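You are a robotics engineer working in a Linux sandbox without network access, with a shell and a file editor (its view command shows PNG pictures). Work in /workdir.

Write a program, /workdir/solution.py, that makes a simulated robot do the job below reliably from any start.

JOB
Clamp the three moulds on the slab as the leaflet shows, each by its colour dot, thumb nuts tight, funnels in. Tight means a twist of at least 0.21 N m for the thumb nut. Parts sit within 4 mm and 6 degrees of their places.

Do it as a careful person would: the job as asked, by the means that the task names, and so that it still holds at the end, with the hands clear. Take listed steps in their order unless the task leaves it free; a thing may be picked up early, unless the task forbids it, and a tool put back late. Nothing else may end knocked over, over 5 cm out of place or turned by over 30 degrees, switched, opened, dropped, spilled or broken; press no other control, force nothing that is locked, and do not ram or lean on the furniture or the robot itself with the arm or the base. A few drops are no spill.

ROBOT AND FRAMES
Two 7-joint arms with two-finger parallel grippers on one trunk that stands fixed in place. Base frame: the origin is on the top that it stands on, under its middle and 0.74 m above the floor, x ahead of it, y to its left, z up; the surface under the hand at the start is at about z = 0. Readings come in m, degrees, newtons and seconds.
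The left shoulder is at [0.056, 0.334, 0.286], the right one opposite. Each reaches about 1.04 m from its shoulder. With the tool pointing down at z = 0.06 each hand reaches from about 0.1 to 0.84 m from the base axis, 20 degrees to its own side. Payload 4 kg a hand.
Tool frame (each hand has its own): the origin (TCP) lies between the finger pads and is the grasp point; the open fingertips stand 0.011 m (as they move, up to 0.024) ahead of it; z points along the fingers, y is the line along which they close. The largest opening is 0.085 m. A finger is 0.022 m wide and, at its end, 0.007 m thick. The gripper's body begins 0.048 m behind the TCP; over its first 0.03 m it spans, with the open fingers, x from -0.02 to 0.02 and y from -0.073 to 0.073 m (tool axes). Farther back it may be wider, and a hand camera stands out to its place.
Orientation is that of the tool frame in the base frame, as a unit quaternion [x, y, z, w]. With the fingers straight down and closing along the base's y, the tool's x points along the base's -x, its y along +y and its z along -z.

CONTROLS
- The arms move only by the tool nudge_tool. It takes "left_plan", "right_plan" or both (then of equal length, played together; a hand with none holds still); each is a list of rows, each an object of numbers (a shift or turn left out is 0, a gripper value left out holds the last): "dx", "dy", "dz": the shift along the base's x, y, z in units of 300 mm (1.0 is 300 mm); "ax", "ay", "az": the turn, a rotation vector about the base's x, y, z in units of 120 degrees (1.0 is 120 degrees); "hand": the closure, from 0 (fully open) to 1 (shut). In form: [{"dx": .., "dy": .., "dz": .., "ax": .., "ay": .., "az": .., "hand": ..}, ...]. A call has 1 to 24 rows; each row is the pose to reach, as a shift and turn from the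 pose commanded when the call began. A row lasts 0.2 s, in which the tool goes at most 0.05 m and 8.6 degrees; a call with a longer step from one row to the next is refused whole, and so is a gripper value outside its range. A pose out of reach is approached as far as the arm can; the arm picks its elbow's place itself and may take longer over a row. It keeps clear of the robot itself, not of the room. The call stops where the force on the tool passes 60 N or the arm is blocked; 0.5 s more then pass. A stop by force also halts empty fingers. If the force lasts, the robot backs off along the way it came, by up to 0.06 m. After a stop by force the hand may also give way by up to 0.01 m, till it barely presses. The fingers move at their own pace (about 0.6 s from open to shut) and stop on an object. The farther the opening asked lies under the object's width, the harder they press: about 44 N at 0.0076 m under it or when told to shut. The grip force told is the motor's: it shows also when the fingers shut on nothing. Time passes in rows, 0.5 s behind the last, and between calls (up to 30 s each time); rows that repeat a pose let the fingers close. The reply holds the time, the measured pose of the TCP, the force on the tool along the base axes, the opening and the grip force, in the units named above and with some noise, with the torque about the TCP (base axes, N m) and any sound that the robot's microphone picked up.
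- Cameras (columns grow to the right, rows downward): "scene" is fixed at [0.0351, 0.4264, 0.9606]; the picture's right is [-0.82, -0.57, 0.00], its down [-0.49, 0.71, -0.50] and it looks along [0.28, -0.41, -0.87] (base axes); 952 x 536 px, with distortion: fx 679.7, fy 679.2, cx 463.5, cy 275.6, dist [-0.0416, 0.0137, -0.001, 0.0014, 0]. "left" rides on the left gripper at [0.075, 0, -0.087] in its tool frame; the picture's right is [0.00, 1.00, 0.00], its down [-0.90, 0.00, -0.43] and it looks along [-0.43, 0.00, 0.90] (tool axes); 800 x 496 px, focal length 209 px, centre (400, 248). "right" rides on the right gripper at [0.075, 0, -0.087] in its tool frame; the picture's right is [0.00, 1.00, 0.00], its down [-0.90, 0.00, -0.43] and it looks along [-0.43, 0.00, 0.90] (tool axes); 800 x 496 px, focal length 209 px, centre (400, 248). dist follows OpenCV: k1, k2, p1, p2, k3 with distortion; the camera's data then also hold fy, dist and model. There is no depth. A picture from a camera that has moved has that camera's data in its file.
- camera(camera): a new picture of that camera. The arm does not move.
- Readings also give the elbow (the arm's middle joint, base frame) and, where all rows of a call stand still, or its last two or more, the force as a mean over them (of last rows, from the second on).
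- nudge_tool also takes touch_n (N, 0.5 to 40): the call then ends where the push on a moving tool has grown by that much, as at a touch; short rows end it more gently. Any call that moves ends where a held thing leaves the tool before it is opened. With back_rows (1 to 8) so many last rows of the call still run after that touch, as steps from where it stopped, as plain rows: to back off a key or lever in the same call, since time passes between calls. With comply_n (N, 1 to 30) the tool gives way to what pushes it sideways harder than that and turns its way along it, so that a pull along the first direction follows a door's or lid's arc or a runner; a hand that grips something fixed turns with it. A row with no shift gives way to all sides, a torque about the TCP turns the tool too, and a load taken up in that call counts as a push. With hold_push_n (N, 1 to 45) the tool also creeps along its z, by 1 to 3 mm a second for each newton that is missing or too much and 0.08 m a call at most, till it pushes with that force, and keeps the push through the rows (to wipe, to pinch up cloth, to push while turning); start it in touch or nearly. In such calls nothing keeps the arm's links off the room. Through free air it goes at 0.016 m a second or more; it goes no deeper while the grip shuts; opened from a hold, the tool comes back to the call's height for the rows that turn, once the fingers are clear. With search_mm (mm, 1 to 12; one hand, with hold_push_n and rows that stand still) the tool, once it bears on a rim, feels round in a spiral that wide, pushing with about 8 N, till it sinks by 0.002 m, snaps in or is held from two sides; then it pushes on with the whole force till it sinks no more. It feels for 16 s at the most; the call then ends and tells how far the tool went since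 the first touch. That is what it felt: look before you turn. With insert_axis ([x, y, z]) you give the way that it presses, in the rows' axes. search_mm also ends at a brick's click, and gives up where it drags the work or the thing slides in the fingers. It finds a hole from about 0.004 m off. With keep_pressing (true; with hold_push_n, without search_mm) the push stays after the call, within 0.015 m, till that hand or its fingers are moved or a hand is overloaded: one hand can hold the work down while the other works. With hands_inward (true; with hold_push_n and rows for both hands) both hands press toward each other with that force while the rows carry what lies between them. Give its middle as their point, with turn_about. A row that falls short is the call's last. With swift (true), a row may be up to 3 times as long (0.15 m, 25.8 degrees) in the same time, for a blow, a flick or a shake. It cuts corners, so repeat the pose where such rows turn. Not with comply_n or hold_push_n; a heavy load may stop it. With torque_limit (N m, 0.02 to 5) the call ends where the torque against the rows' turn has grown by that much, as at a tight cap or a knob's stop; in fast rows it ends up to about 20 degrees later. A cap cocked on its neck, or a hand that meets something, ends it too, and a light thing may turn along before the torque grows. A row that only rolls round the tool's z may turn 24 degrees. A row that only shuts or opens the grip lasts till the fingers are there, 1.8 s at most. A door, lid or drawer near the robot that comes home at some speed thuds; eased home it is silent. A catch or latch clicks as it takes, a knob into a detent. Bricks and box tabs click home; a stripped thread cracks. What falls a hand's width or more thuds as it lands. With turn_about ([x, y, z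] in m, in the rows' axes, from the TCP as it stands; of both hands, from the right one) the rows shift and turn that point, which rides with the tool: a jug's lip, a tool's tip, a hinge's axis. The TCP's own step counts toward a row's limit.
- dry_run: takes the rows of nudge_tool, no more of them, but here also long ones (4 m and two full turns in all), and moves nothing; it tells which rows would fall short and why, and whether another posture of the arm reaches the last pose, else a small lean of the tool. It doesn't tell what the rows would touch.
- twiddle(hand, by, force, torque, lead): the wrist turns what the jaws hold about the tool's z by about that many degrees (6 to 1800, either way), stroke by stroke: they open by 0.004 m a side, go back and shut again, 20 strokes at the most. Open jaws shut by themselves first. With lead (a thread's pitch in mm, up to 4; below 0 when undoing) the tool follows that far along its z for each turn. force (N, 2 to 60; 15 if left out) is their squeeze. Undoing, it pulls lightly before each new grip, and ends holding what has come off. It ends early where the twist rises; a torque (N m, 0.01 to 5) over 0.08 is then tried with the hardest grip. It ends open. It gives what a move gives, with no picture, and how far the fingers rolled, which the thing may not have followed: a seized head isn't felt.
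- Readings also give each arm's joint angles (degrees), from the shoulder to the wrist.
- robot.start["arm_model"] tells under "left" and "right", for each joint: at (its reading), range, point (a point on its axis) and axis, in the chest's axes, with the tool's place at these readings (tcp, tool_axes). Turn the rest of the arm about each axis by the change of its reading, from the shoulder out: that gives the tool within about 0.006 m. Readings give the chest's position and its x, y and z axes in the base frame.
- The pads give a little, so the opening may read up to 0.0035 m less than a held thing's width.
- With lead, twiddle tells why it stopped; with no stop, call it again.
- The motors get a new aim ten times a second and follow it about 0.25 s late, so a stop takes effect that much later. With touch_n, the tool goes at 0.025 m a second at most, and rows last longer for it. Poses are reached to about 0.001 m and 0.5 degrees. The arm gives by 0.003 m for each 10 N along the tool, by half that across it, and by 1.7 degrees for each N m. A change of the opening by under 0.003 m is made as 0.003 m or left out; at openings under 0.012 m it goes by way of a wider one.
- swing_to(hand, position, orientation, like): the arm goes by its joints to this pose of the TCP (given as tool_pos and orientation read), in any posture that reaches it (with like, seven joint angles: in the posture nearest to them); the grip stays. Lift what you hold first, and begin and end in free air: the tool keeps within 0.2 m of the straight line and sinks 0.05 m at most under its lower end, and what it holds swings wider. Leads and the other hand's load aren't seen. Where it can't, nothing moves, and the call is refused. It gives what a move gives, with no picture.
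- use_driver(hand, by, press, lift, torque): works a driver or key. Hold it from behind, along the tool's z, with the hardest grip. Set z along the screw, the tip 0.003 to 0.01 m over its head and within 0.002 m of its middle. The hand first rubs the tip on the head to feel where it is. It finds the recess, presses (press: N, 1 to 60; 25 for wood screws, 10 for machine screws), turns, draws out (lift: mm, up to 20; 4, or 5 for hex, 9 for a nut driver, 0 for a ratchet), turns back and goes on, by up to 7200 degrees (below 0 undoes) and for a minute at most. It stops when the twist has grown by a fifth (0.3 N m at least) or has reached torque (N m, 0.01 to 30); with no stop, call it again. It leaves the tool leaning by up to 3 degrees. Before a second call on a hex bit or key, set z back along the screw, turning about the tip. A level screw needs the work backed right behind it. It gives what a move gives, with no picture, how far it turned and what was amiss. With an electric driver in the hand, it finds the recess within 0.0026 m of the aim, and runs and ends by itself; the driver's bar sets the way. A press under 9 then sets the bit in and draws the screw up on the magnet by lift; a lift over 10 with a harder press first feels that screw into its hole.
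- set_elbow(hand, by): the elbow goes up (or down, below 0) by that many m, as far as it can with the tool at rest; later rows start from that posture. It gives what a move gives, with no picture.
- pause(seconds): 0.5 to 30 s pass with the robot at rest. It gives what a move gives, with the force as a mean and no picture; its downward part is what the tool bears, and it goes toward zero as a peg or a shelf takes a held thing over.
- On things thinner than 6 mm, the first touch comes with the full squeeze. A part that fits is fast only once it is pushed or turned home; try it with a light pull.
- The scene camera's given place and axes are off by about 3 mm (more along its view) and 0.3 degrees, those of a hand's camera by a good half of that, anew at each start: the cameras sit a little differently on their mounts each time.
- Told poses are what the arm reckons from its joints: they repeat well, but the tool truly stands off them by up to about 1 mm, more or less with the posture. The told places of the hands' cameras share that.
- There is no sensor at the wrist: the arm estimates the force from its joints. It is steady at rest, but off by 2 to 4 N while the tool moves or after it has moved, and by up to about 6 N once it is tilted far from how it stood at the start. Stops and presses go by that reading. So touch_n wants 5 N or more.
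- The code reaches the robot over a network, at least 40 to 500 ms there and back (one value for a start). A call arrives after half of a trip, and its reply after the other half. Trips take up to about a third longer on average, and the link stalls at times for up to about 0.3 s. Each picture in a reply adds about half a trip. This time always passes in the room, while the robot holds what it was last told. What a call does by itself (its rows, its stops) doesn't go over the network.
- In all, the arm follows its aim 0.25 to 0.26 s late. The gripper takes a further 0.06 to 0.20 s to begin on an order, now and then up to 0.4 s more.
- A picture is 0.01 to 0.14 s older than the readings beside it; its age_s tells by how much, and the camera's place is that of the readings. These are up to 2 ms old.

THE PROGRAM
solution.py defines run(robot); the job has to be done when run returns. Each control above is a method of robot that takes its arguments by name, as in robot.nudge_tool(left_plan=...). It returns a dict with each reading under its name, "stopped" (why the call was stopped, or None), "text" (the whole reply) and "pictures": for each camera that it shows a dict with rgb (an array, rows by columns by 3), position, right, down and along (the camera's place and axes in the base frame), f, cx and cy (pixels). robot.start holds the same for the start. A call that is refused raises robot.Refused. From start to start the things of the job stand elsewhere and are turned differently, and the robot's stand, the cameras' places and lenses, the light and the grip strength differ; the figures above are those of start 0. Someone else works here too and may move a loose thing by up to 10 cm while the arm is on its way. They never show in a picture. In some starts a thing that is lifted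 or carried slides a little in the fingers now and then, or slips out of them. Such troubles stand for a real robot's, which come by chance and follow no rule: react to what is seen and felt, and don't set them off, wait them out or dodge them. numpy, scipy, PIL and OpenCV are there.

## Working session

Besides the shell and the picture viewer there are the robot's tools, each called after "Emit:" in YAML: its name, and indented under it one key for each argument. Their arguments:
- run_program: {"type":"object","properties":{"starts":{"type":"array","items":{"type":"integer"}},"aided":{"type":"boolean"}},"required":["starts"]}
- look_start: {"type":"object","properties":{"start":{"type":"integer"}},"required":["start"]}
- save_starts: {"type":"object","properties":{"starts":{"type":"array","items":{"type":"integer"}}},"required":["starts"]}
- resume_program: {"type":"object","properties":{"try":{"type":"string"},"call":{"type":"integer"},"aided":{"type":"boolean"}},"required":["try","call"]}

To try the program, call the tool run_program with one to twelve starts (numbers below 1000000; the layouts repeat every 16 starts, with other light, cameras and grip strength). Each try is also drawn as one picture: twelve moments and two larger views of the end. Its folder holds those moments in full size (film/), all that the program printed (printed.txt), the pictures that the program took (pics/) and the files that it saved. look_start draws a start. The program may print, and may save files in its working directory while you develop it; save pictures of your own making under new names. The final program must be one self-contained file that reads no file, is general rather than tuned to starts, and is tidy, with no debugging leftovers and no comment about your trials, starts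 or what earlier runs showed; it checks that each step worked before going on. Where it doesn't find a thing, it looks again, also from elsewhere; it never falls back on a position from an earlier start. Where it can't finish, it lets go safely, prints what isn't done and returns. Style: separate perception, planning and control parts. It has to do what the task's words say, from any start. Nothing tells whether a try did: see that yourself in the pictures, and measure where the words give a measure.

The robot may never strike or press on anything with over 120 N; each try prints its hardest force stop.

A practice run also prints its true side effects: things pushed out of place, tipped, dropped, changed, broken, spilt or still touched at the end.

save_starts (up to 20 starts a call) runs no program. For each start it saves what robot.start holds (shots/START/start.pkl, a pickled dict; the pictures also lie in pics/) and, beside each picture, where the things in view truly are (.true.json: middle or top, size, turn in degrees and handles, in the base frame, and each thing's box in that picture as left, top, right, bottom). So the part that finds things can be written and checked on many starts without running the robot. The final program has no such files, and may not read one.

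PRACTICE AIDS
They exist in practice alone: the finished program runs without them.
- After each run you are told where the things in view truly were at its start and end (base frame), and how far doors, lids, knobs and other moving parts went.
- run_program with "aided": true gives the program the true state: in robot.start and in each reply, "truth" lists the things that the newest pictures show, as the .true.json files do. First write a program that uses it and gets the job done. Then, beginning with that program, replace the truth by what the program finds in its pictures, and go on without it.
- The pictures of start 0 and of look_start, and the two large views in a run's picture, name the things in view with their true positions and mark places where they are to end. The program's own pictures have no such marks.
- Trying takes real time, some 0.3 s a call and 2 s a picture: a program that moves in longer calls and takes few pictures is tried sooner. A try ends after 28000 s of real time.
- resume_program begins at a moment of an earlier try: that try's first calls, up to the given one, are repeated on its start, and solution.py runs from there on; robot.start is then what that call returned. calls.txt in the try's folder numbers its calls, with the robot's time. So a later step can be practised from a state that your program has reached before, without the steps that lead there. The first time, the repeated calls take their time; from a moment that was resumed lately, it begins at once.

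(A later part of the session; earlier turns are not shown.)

View /tmp/m0.png

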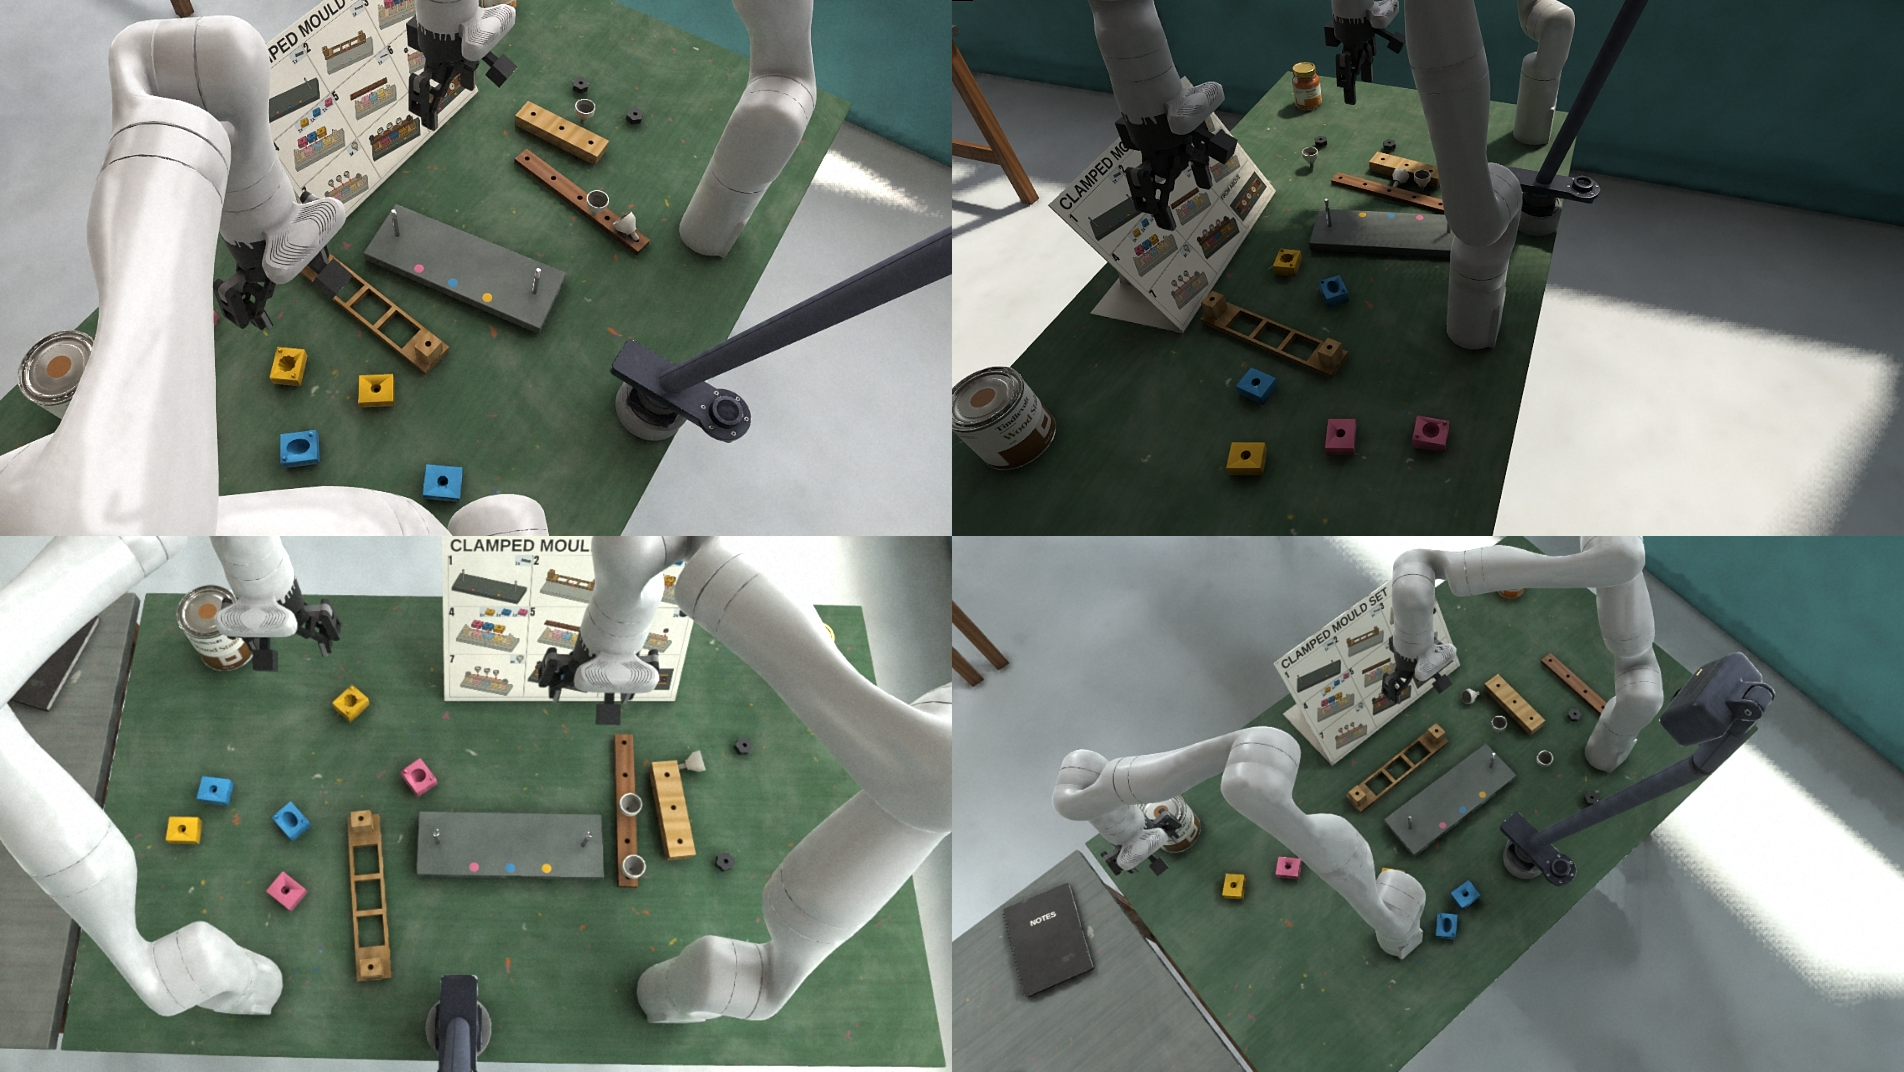

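View /tmp/m1.png

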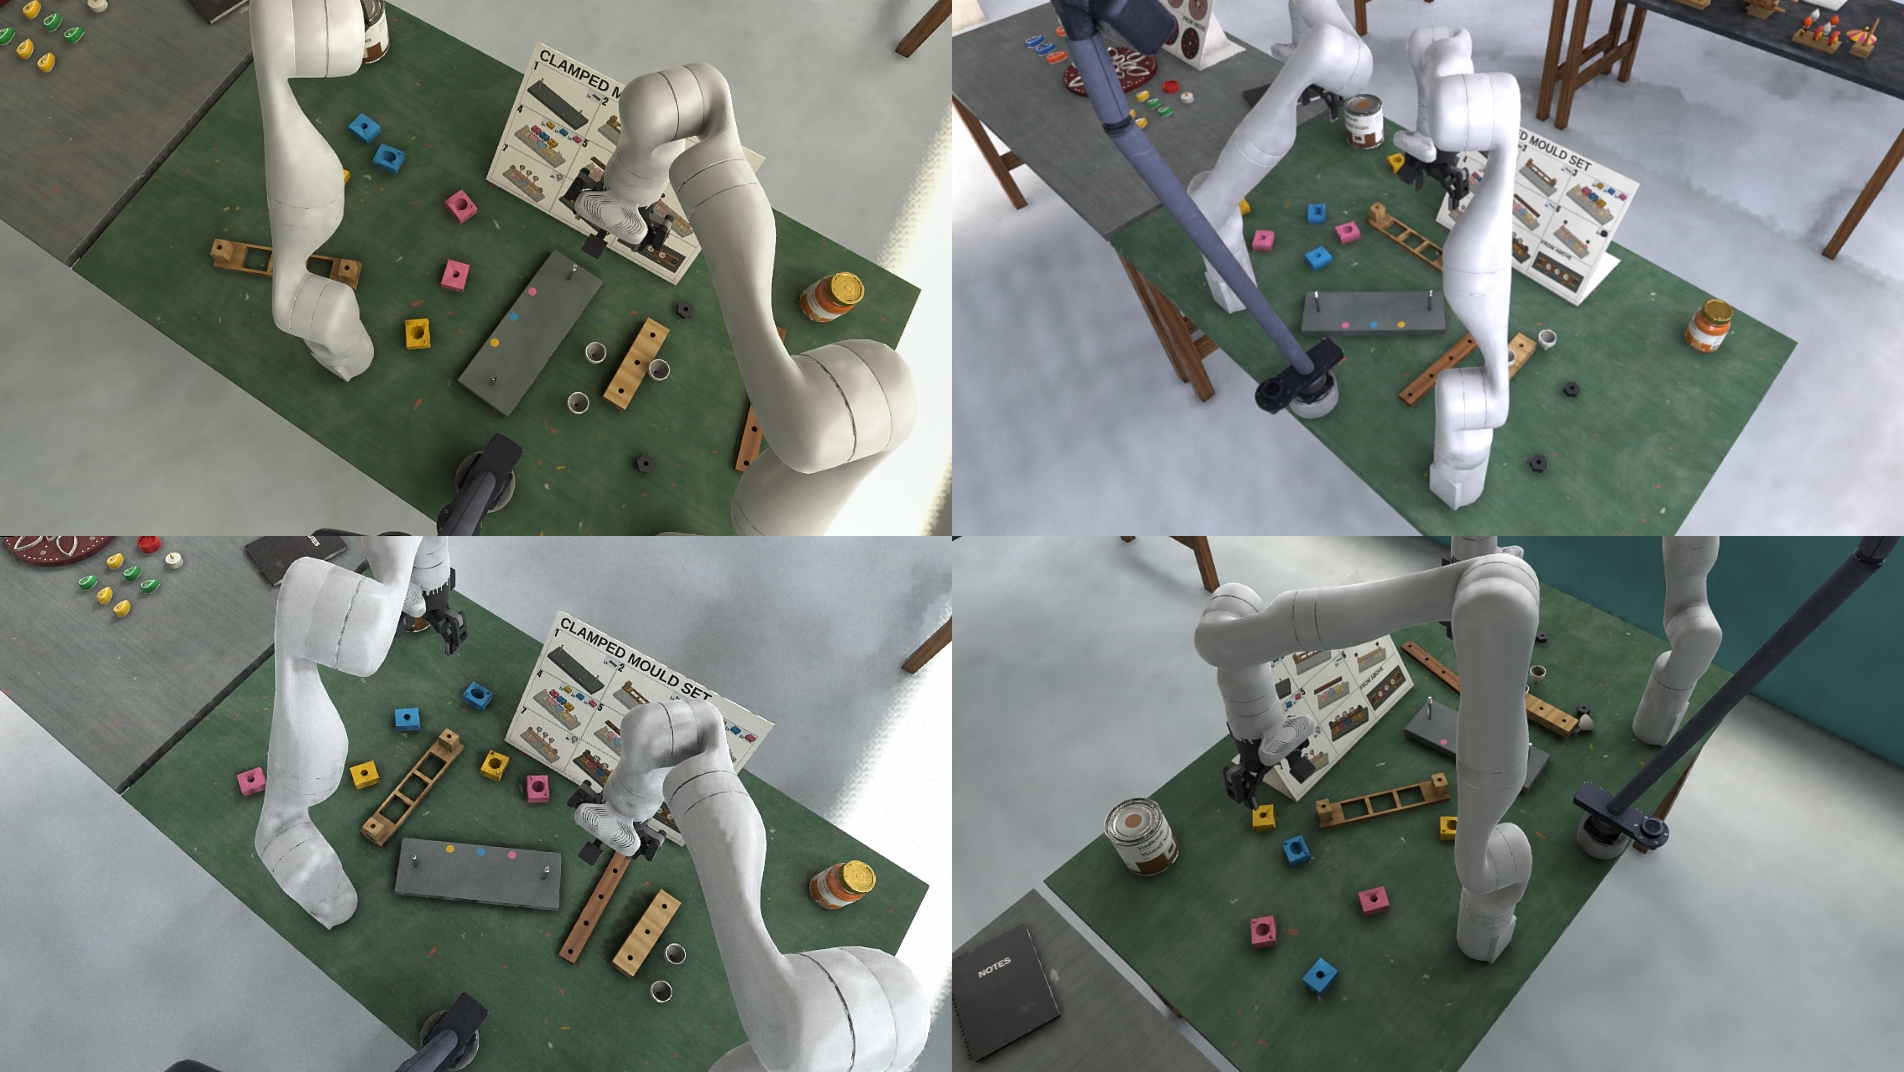

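View /tmp/m2.png

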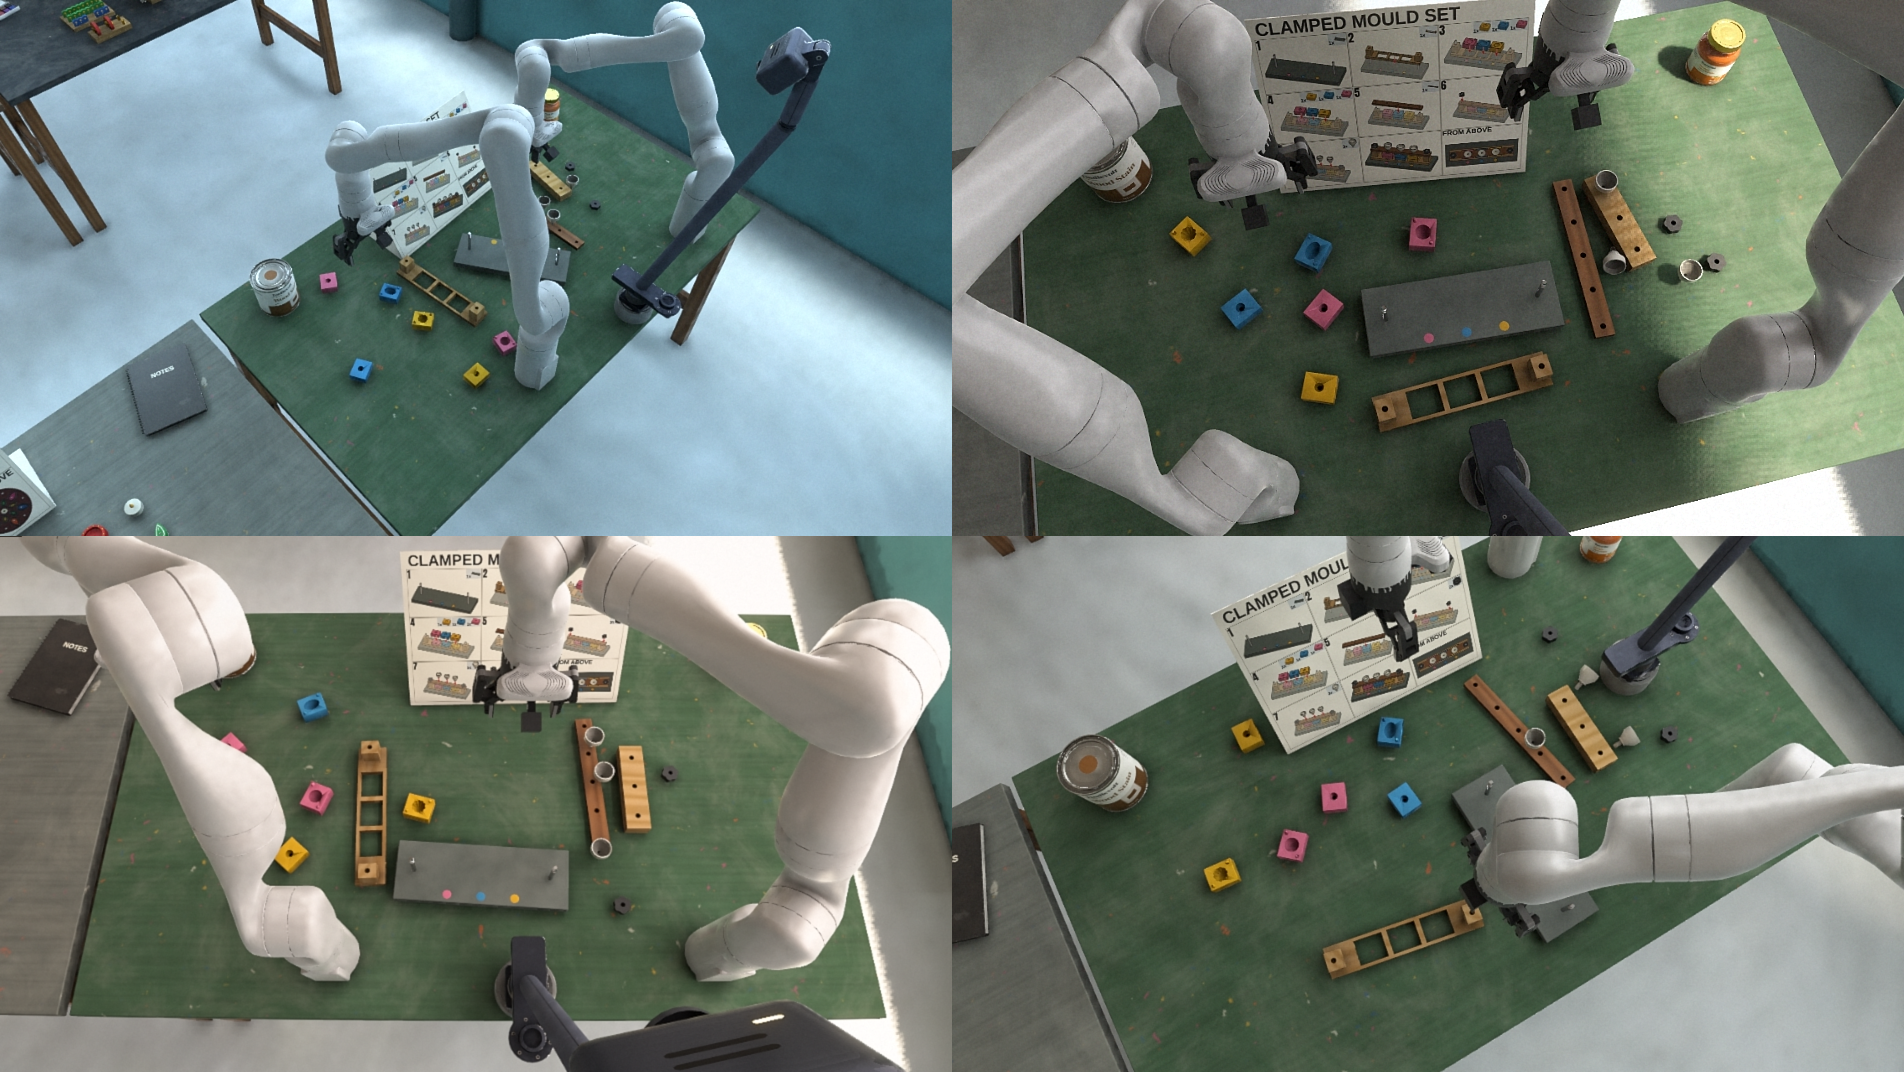

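View /tmp/m3.png

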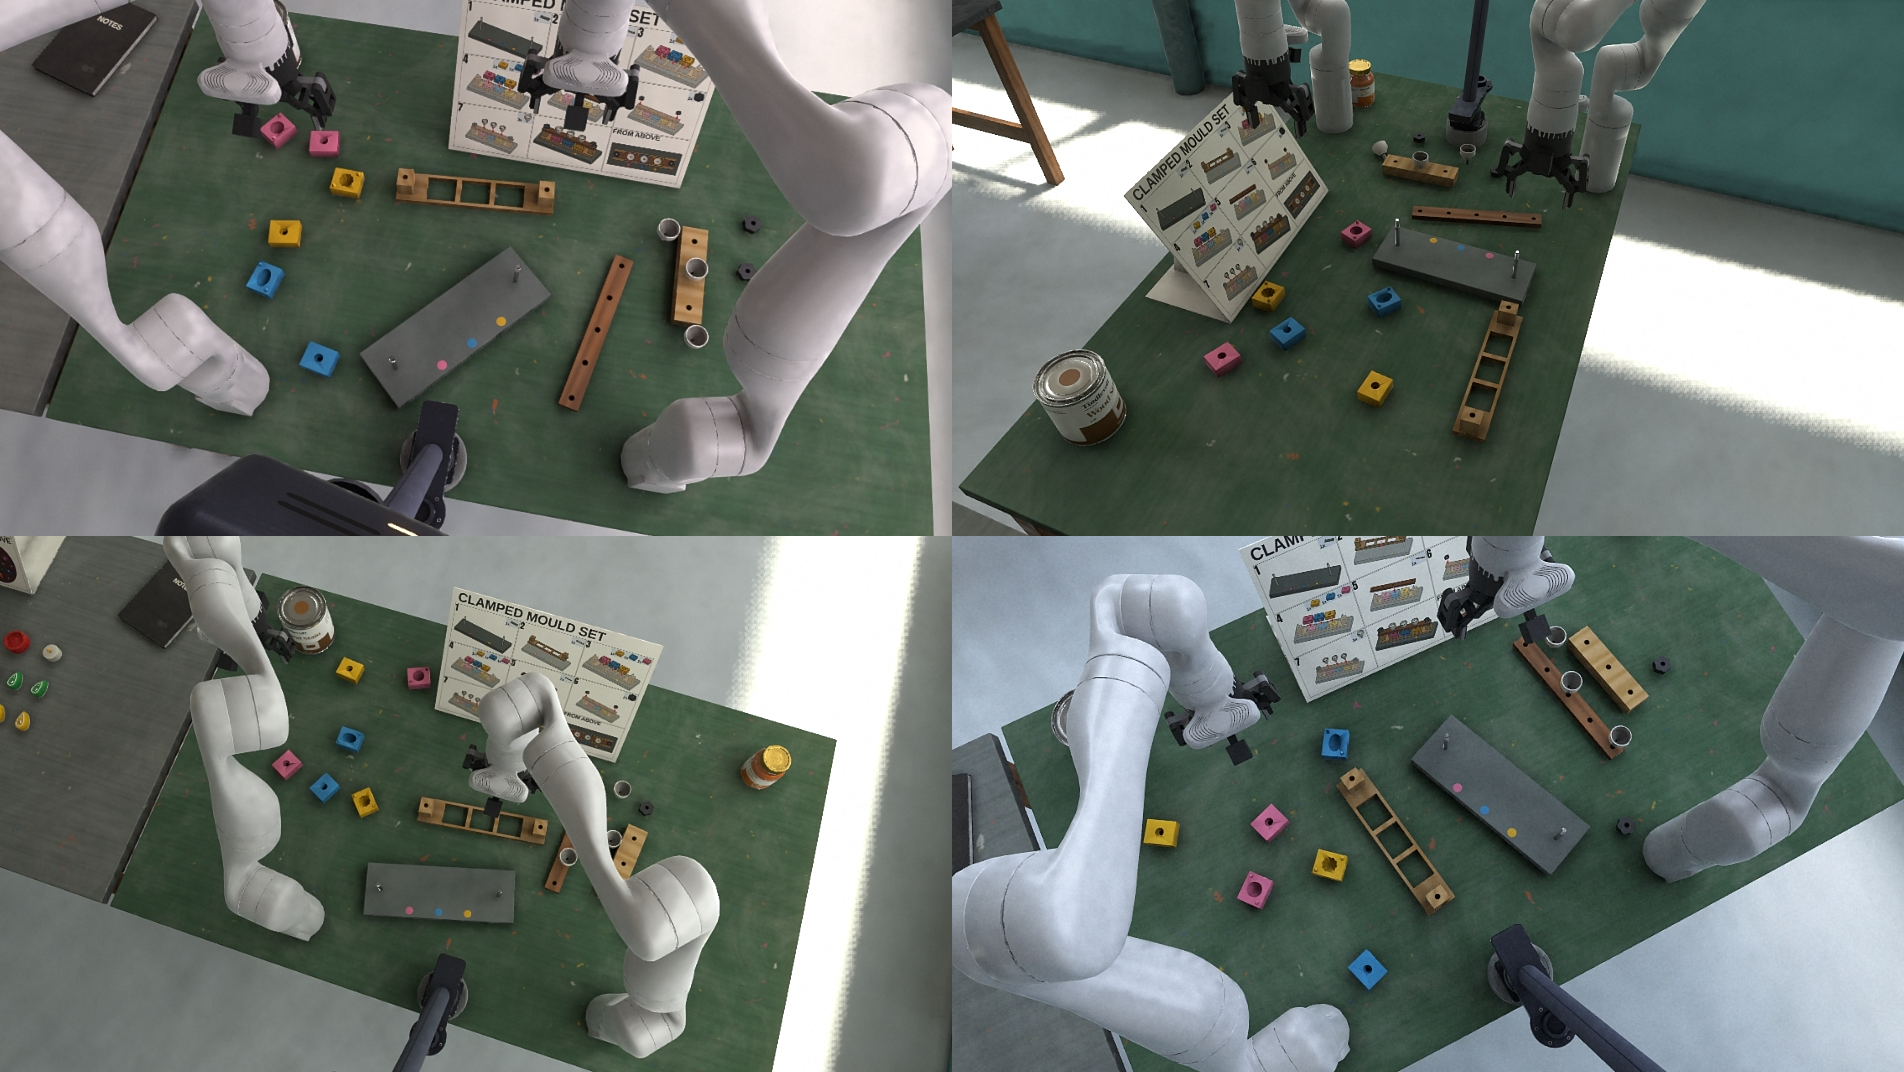

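```bash
mkdir -p /workdir/dev && cd /workdir && cat > dev/basic.py <<'EOF'
import numpy as np, time, pickle, cv2
from scipy.spatial.transform import Rotation as Rot
def down(yaw):
    return Rot.from_euler('z',yaw,degrees=True)*Rot.from_quat([0,1,0,0])
class A:
    def __init__(s,robot,side):
        s.r=robot; s.side=side; s.last=robot.start; s.sync()
    def sync(s):
        s.p=np.array(s.last[s.side+'_tool_pos']); s.R=Rot.from_quat(s.last[s.side+'_orientation'])
    def go(s,p=None,R=None,hand=None,step=0.045,astep=8,hold=0,**kw):
        p=s.p if p is None else np.array(p,float); R=s.R if R is None else R
        while True:
            d=p-s.p; rv=(R*s.R.inv()).as_rotvec(degrees=True)
            n=max(1,int(np.ceil(max(np.linalg.norm(d)/step,np.linalg.norm(rv)/astep))))
            m=min(n,24-hold); rows=[]
            for i in range(1,m+1):
                f=i/n
                r=dict(zip(('dx','dy','dz','ax','ay','az'),map(float,list(d*f/0.3)+list(rv*f/120))))
                if hand is not None: r['hand']=hand
                rows.append(r)
            rows+= [rows[-1]]*hold
            s.last=s.r.nudge_tool(**{s.side+'_plan':rows},**kw)
            if s.last['stopped']:
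                print('STOP',s.last['stopped']); s.sync(); return s.last
            s.p=s.p+d*m/n; s.R=Rot.from_rotvec(rv*m/n,degrees=True)*s.R
            if m==n: return s.last
EOF
cat dev/basic.py > solution.py; cat >> solution.py <<'EOF'
def run(robot):
    t=time.time()
    a=A(robot,'right')
    print(robot.start.get('truth'))
    R=Rot.from_euler('z',-7,degrees=True)*Rot.from_euler('y',-40,degrees=True)*down(0)
    r=a.go([0.45,-0.1,0.3],R); print(r['text'], r['pictures'].keys(), time.time()-t)
    for (x,z) in ((0.575,0.27),(0.52,0.19)):
        for y in (-0.12,0.01,0.13):
            r=a.go([x+0.12*(y-0.014),y,z],R); print(r['stopped'],r['right_tool_pos'],a.p,time.time()-t)
            r=robot.camera(camera='right'); print(time.time()-t, r.keys())
    print(r['text'])
EOF
```

```text
(no output)
```

Emit:
run_program:
  starts: [9]
  aided: true

```text
start 9: the program ran to its end; ended at 14 s after 13 calls; force stops 0; side effects: none; picture: runs/002_start9/film.png
truly, at the start (base frame, m): clamping slab middle [0.264, -0.016, 0.045], turned -93.0 degrees; pocket frame middle [0.136, 0.013, 0.023], turned 93.0 degrees; clamp bar middle [0.309, -0.233, 0.006], turned -2.0 degrees; pink mould block middle [0.402, 0.016, 0.015], turned 163.0 degrees; pink mould cover middle [0.311, 0.199, 0.011], turned -50.0 degrees; small funnel middle [0.238, -0.383, 0.022], turned 18.0 degrees; blue mould block middle [0.41, 0.198, 0.015], turned 142.0 degrees; blue mould cover middle [0.341, 0.327, 0.011], turned 118.0 degrees; small funnel middle [0.295, -0.281, 0.012], turned -79.0 degrees; yellow mould block middle [0.484, 0.393, 0.015], turned -143.0 degrees; yellow mould cover middle [0.188, 0.227, 0.011], turned -111.0 degrees; small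 funnel middle [0.413, -0.295, 0.033], turned -80.0 degrees; thumb nut middle [0.249, -0.442, 0.009], turned 122.0 degrees; thumb nut middle [0.329, -0.395, 0.009], turned 86.0 degrees; leaflet middle [0.601, 0.014, 0.133], turned -97.0 degrees; funnel holder middle [0.354, -0.306, 0.014], turned -80.0 degrees
truly, at the end (base frame, m): clamping slab middle [0.264, -0.016, 0.045], turned -93.0 degrees; pocket frame middle [0.136, 0.013, 0.023], turned 93.0 degrees; clamp bar middle [0.309, -0.233, 0.006], turned -2.0 degrees; pink mould block middle [0.402, 0.016, 0.015], turned 163.0 degrees; pink mould cover middle [0.311, 0.199, 0.011], turned -50.0 degrees; small funnel middle [0.238, -0.383, 0.022], turned 18.0 degrees; blue mould block middle [0.41, 0.198, 0.015], turned 142.0 degrees; blue mould cover middle [0.341, 0.327, 0.011], turned 118.0 degrees; small funnel middle [0.295, -0.281, 0.012], turned -79.0 degrees; yellow mould block middle [0.484, 0.393, 0.015], turned -143.0 degrees; yellow mould cover middle [0.188, 0.227, 0.011], turned -111.0 degrees; small funnel middle [0.413, -0.295, 0.033], turned -80.0 degrees; thumb nut middle [0.329, -0.395, 0.009], turned 86.0 degrees; leaflet middle [0.601, 0.014, 0.133], turned -97.0 degrees; wood stain tin middle [0.63, 0.5, 0.059], turned -78.0 degrees
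'foot_top_z': [0.0, 0.022]}, {'name': 'small funnel', 'centre': [0.413, -0.295, 0.033], 'size': [0.036, 0.036, 0.044], 'yaw': -80.0, 'tilt': 0, 'foot_top_z': [0.011, 0.055]}, {'name': 'thumb nut', 'centre': [0.249, -0.442, 0.009], 'size': [0.031, 0.031, 0.017], 'yaw': 122.0, 'tilt': 0, 'foot_top_z': [0.0, 0.017]}, {'name': 'thumb nut', 'centre': [0.329, -0.395, 0.009], 'size': [0.031, 0.031, 0.017], 'yaw': 86.0, 'tilt': 0, 'foot_top_z': [0.0, 0.017]}, {'name': 'leaflet', 'centre': [0.601, 0.014, 0.133], 'size': [0.42, 0.193, 0.265], 'yaw': -97.0, 'tilt': 0, 'foot_top_z': [0.0, 0.265]}, {'name': 'funnel holder', 'centre': [0.354, -0.306, 0.014], 'size': [0.044, 0.17, 0.027], 'yaw': -80.0, 'tilt': 0, 'foot_top_z': [0.0, 0.027]}]
clock: 2.0
left_tool_pos: [0.4005, 0.2259, 0.2814]
left_orientation: [0.0, 1.0, 0.0, 0.0]
left_contact_force: [-0.2, 0.0, 0.1]
left_ft_torque: [0.01, -0.03, -0.01]
left_finger_gap: 0.0853
left_gripper_force: 0.1
left_joint angles: [-38.9, 27.1, -80.5, 100.7, 27.6, 76.2, 132.5]
left_elbow: [0.1978, 0.4549, 0.6629]
right_tool_pos: [0.4497, -0.0994, 0.2995]
right_orientation: [0.059, 0.938, -0.023, 0.34]
right_contact_force: [1.0, 0.1, 0.0]
right_ft_torque: [-0.03, 0.03, -0.06]
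right_finger_gap: 0.0853
right_gripper_force: 0.1
right_joint angles: [26.3, 9.3, -30.2, 113.7, 54.0, 51.6, 84.8]
right_elbow: [0.1209, -0.307, 0.702]
right joints allow a turn about the tool's z of: [260.0, -90.0]
chest position: [-0.0, -0.0001, 0.2858]
chest axes: [[1.0, 0.0, 0.0], [0.0, 1.0, 0.0], [0.0, 0.0, 1.0]] dict_keys([]) 1.667375087738037
None [0.559, -0.1207, 0.2691] [ 0.55892 -0.12     0.27   ] 2.466092348098755
4.082205772399902 dict_keys(['stopped', 'text', 'taken', 'truth', 'pictures'])
None [0.5743, 0.0105, 0.2691] [0.57452 0.01    0.27   ] 5.200587749481201
6.513707160949707 dict_keys(['stopped', 'text', 'taken', 'truth', 'pictures'])
None [0.5892, 0.1278, 0.2696] [0.58892 0.13    0.27   ] 7.896165370941162
10.026556968688965 dict_keys(['stopped', 'text', 'taken', 'truth', 'pictures'])
None [0.5034, -0.122, 0.1894] [ 0.50392 -0.12     0.19   ] 12.177260160446167
13.33118200302124 dict_keys(['stopped', 'text', 'taken', 'truth', 'pictures'])
None [0.519, 0.007, 0.1898] [0.51952 0.01    0.19   ] 15.00179934501648
16.669732332229614 dict_keys(['stopped', 'text', 'taken', 'truth', 'pictures'])
None [0.5301, 0.0992, 0.1893] [0.53392 0.13    0.19   ] 17.960012674331665
19.12722945213318 dict_keys(['stopped', 'text', 'taken', 'truth', 'pictures'])
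taken
```

```bash
cd /workdir; ls -R runs/002_start9 | head -50; cat runs/002_start9/calls.txt | cut -c1-200; python3 -c "
import cv2,numpy as np,glob
fs=sorted(glob.glob('runs/002_start9/pics/*right.png')); print(fs)
ims=[cv2.rotate(cv2.imread(f)[:330,150:650],cv2.ROTATE_180) for f in fs[-6:]]
m=np.vstack([np.hstack(ims[2::-1]),np.hstack(ims[:2:-1])])
cv2.imwrite('/tmp/a.png',cv2.resize(m,None,fx=1.3,fy=1.3,interpolation=cv2.INTER_CUBIC))
"
```

```text
runs/002_start9:
calls.txt
film
film.png
pics
printed.txt
solution.py

runs/002_start9/film:
00_0s.png
01_0s.png
02_6s.png
03_6s.png
04_6s.png
05_6s.png
06_12s.png
07_12s.png
08_12s.png
09_12s.png
10_14s.png
11_14s.png

runs/002_start9/pics:
000_left.json
000_left.png
000_right.json
000_right.png
000_scene.json
000_scene.png
003_right.json
003_right.png
005_right.json
005_right.png
008_right.json
008_right.png
010_right.json
010_right.png
013_right.json
013_right.png
015_right.json
015_right.png
1 2.0 s nudge_tool
2 3.2 s nudge_tool
3 3.4 s camera
4 4.7 s nudge_tool
5 4.9 s camera
6 6.3 s nudge_tool
7 6.5 s camera
8 9.4 s nudge_tool
9 9.6 s camera
10 11.7 s nudge_tool
11 11.8 s camera
12 13.2 s nudge_tool
13 13.4 s camera
['runs/002_start9/pics/000_right.png', 'runs/002_start9/pics/003_right.png', 'runs/002_start9/pics/005_right.png', 'runs/002_start9/pics/008_right.png', 'runs/002_start9/pics/010_right.png', 'runs/002_start9/pics/013_right.png', 'runs/002_start9/pics/015_right.png']
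```

View /tmp/a.png

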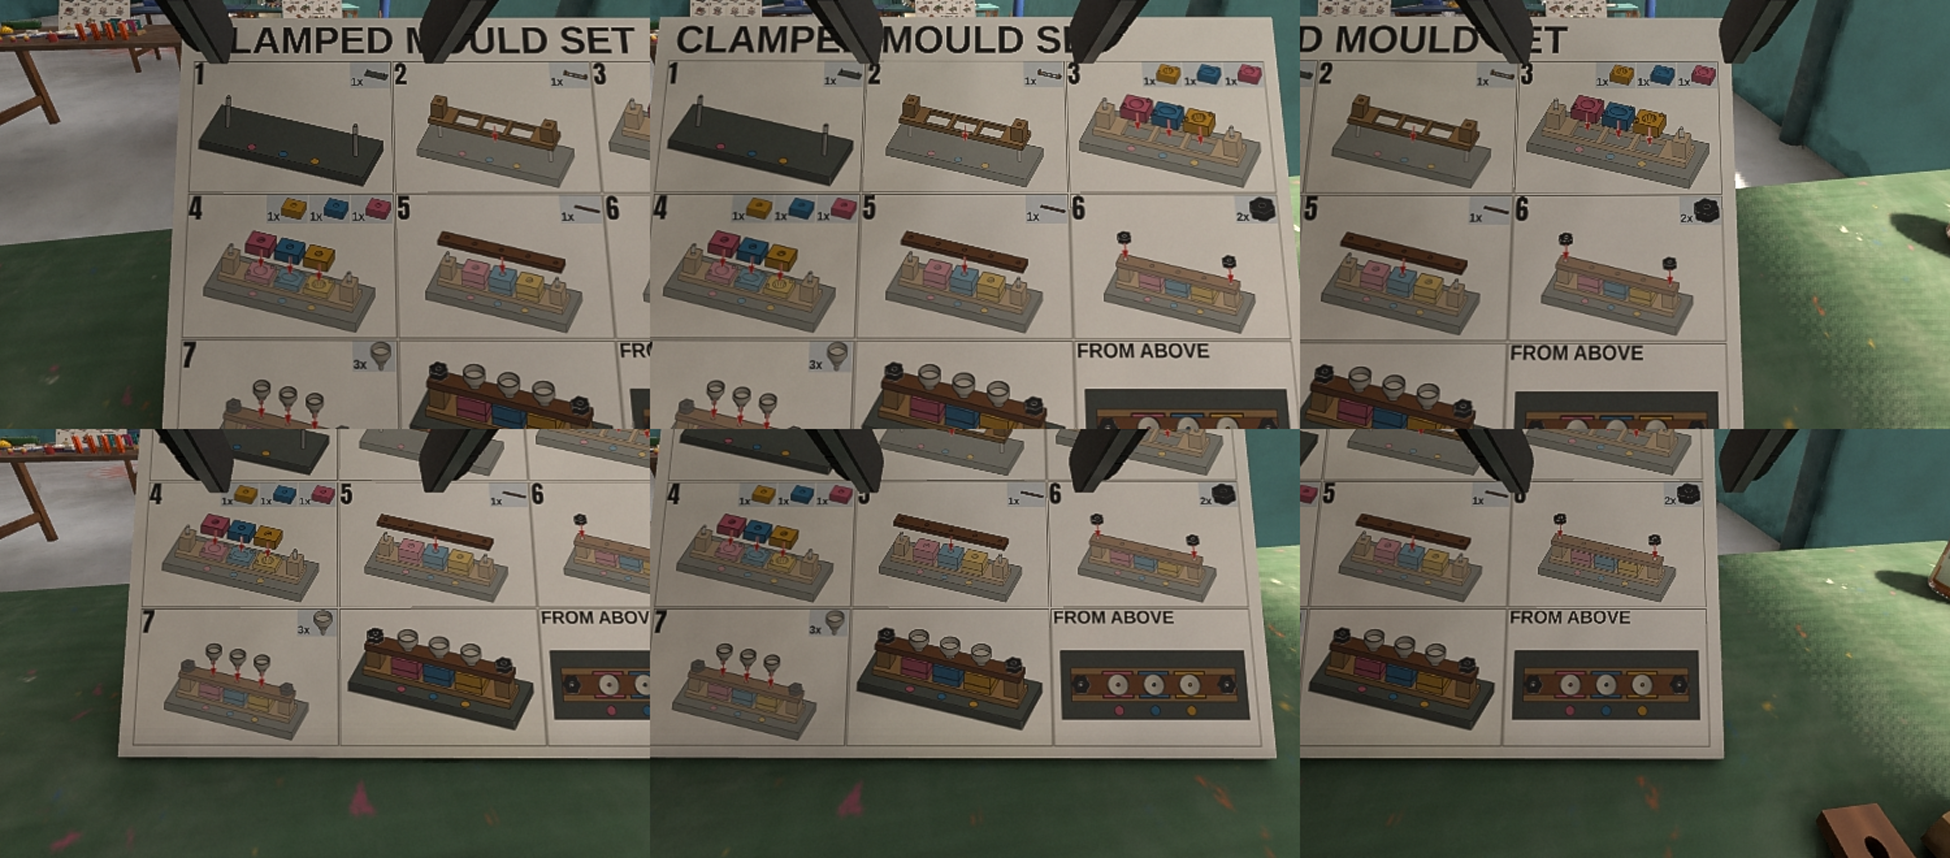

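```bash
cd /workdir; cat dev/basic.py > solution.py; cat >> solution.py <<'EOF'
def run(robot):
    L=A(robot,'left'); Rr=A(robot,'right')
    T={}
    for t in robot.start['truth']: T.setdefault(t['name'],[]).append(t)
    shots=[]
    def snap(a,name):
        r=robot.camera(camera=a.side); p=r['pictures'][a.side]; p=dict(p); p['name']=name; p['tool']=(a.last[a.side+'_tool_pos'],a.last[a.side+'_orientation']); shots.append(p)
    def look(a,c,name,yaws,z,off=0.03):
        for y in yaws:
            d=np.array([np.cos(np.radians(y)),np.sin(np.radians(y)),0])
            a.go([a.p[0],a.p[1],z+0.06])
            a.go(np.array([c[0],c[1],z+0.06])+d*off,down(y))
            a.go(np.array([c[0],c[1],z])+d*off,down(y),hold=1); snap(a,name)
    Rr.go([0.3,-0.35,0.25],down(0))
    for n in ('pink mould block','blue mould block','yellow mould block','pink mould cover'):
        look(L,T[n][0]['centre'],n,(-60,0,60),0.05)
    look(L,[0.136,0.11],'frame',(-90,0),0.075)
    look(L,[0.136,0.013],'frame',(0,),0.075)
    look(L,[0.27,0.1],'slab',(-60,0,60),0.115)
    look(L,[0.264,-0.016],'slab',(0,),0.115)
    L.go([0.3,0.3,0.25],down(0))
    look(Rr,[0.329,-0.395],'nut',(-60,0,60),0.04)
    look(Rr,[0.238,-0.383],'funnel',(-60,0,60),0.07)
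    look(Rr,[0.295,-0.281],'lying',(-60,0,60),0.07)
    look(Rr,[0.413,-0.295],'holder',(0,60),0.08)
    look(Rr,[0.2,-0.233],'bar',(0,60),0.06)
    pickle.dump(shots,open('shots9.pkl','wb'))
EOF
```

```text
(no output)
```

Emit:
run_program:
  starts: [9]
  aided: true

```text
start 9: the program ran to its end; ended at 174 s after 130 calls; force stops 0; side effects: none; picture: runs/003_start9/film.png
truly, at the start (base frame, m): clamping slab middle [0.264, -0.016, 0.045], turned -93.0 degrees; pocket frame middle [0.136, 0.013, 0.023], turned 93.0 degrees; clamp bar middle [0.309, -0.233, 0.006], turned -2.0 degrees; pink mould block middle [0.402, 0.016, 0.015], turned 163.0 degrees; pink mould cover middle [0.311, 0.199, 0.011], turned -50.0 degrees; small funnel middle [0.238, -0.383, 0.022], turned 18.0 degrees; blue mould block middle [0.41, 0.198, 0.015], turned 142.0 degrees; blue mould cover middle [0.341, 0.327, 0.011], turned 118.0 degrees; small funnel middle [0.295, -0.281, 0.012], turned -79.0 degrees; yellow mould block middle [0.484, 0.393, 0.015], turned -143.0 degrees; yellow mould cover middle [0.188, 0.227, 0.011], turned -111.0 degrees; small funnel middle [0.413, -0.295, 0.033], turned -80.0 degrees; thumb nut middle [0.249, -0.442, 0.009], turned 122.0 degrees; thumb nut middle [0.329, -0.395, 0.009], turned 86.0 degrees; leaflet middle [0.601, 0.014, 0.133], turned -97.0 degrees; funnel holder middle [0.354, -0.306, 0.014], turned -80.0 degrees
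truly, at the end (base frame, m): clamping slab middle [0.264, -0.016, 0.045], turned -93.0 degrees; pocket frame middle [0.136, 0.013, 0.023], turned 93.0 degrees; clamp bar middle [0.309, -0.233, 0.006], turned -2.0 degrees; pink mould block middle [0.402, 0.016, 0.015], turned 163.0 degrees; pink mould cover middle [0.311, 0.199, 0.011], turned -50.0 degrees; small funnel middle [0.238, -0.383, 0.022], turned 18.0 degrees; blue mould block middle [0.41, 0.198, 0.015], turned 142.0 degrees; blue mould cover middle [0.341, 0.327, 0.011], turned 118.0 degrees; small funnel middle [0.295, -0.281, 0.012], turned -79.0 degrees; yellow mould block middle [0.484, 0.393, 0.015], turned -143.0 degrees; yellow mould cover middle [0.188, 0.227, 0.011], turned -111.0 degrees; small funnel middle [0.413, -0.295, 0.033], turned -80.0 degrees; thumb nut middle [0.249, -0.442, 0.009], turned 122.0 degrees; thumb nut middle [0.329, -0.395, 0.009], turned 86.0 degrees; funnel holder middle [0.354, -0.306, 0.014], turned -80.0 degrees; leaflet middle [0.601, 0.014, 0.133], turned -97.0 degrees
```

```bash
cd /workdir; ls runs/003_start9; cat runs/003_start9/printed.txt; python3 -c "
import cv2,numpy as np,pickle,glob
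S=pickle.load(open(glob.glob('runs/003_start9/**/shots9.pkl',recursive=True)[0],'rb'))
ims=[cv2.resize(s['rgb'][80:260,310:490,::-1],None,fx=2,fy=2,interpolation=cv2.INTER_CUBIC) for s in S[:12]]
cv2.imwrite('/tmp/a.png',np.hstack([np.vstack(ims[i:i+3]) for i in range(0,12,3)]))
print([s['name'] for s in S])
"
```

```text
calls.txt
film
film.png
pics
printed.txt
shots9.pkl
solution.py
['pink mould block', 'pink mould block', 'pink mould block', 'blue mould block', 'blue mould block', 'blue mould block', 'yellow mould block', 'yellow mould block', 'yellow mould block', 'pink mould cover', 'pink mould cover', 'pink mould cover', 'frame', 'frame', 'frame', 'slab', 'slab', 'slab', 'slab', 'nut', 'nut', 'nut', 'funnel', 'funnel', 'funnel', 'lying', 'lying', 'lying', 'holder', 'holder', 'bar', 'bar']
```

View /tmp/a.png

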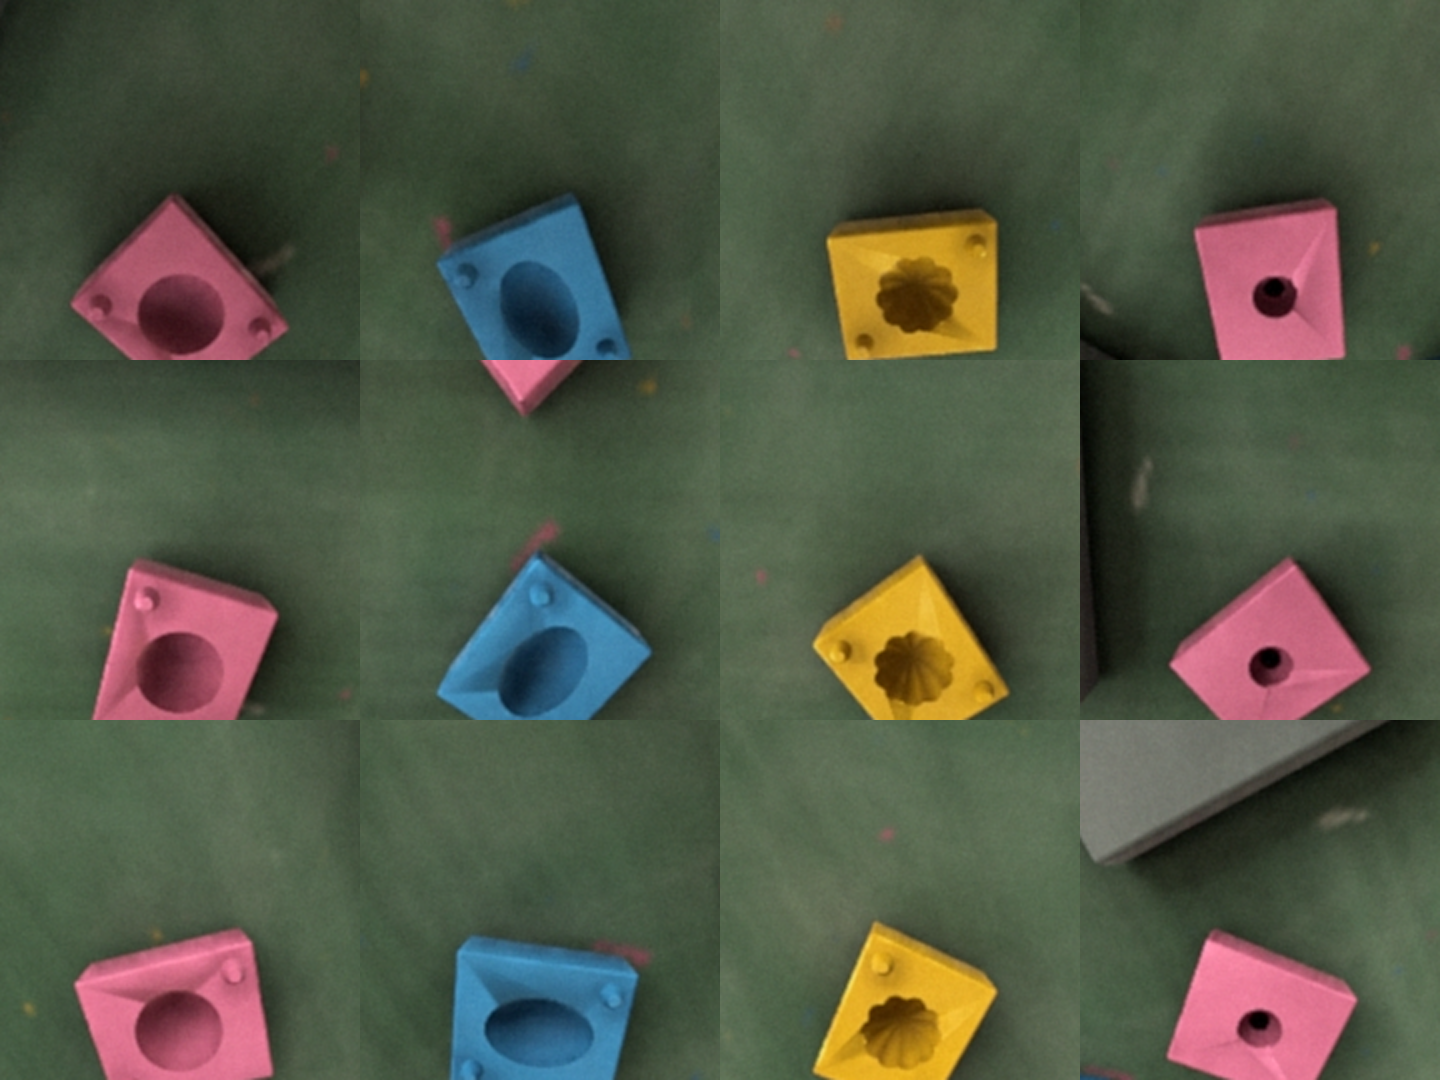

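```bash
cd /workdir; python3 -c "
import cv2,numpy as np,pickle,glob
S=pickle.load(open('runs/003_start9/shots9.pkl','rb'))
ims=[s['rgb'][0:340,130:670,::-1] for s in S[12:19]+S[28:29]+S[30:31]]
cv2.imwrite('/tmp/a.png',np.vstack([np.hstack(ims[i:i+3]) for i in range(0,9,3)]))
ims=[cv2.resize(s['rgb'][160:310,325:475,::-1],None,fx=2.4,fy=2.4,interpolation=cv2.INTER_CUBIC) for s in S[19:28]+S[28:30]+S[15:16]]
cv2.imwrite('/tmp/b.png',np.hstack([np.vstack(ims[i:i+3]) for i in range(0,12,3)]))
"
```

```text
(no output)
```

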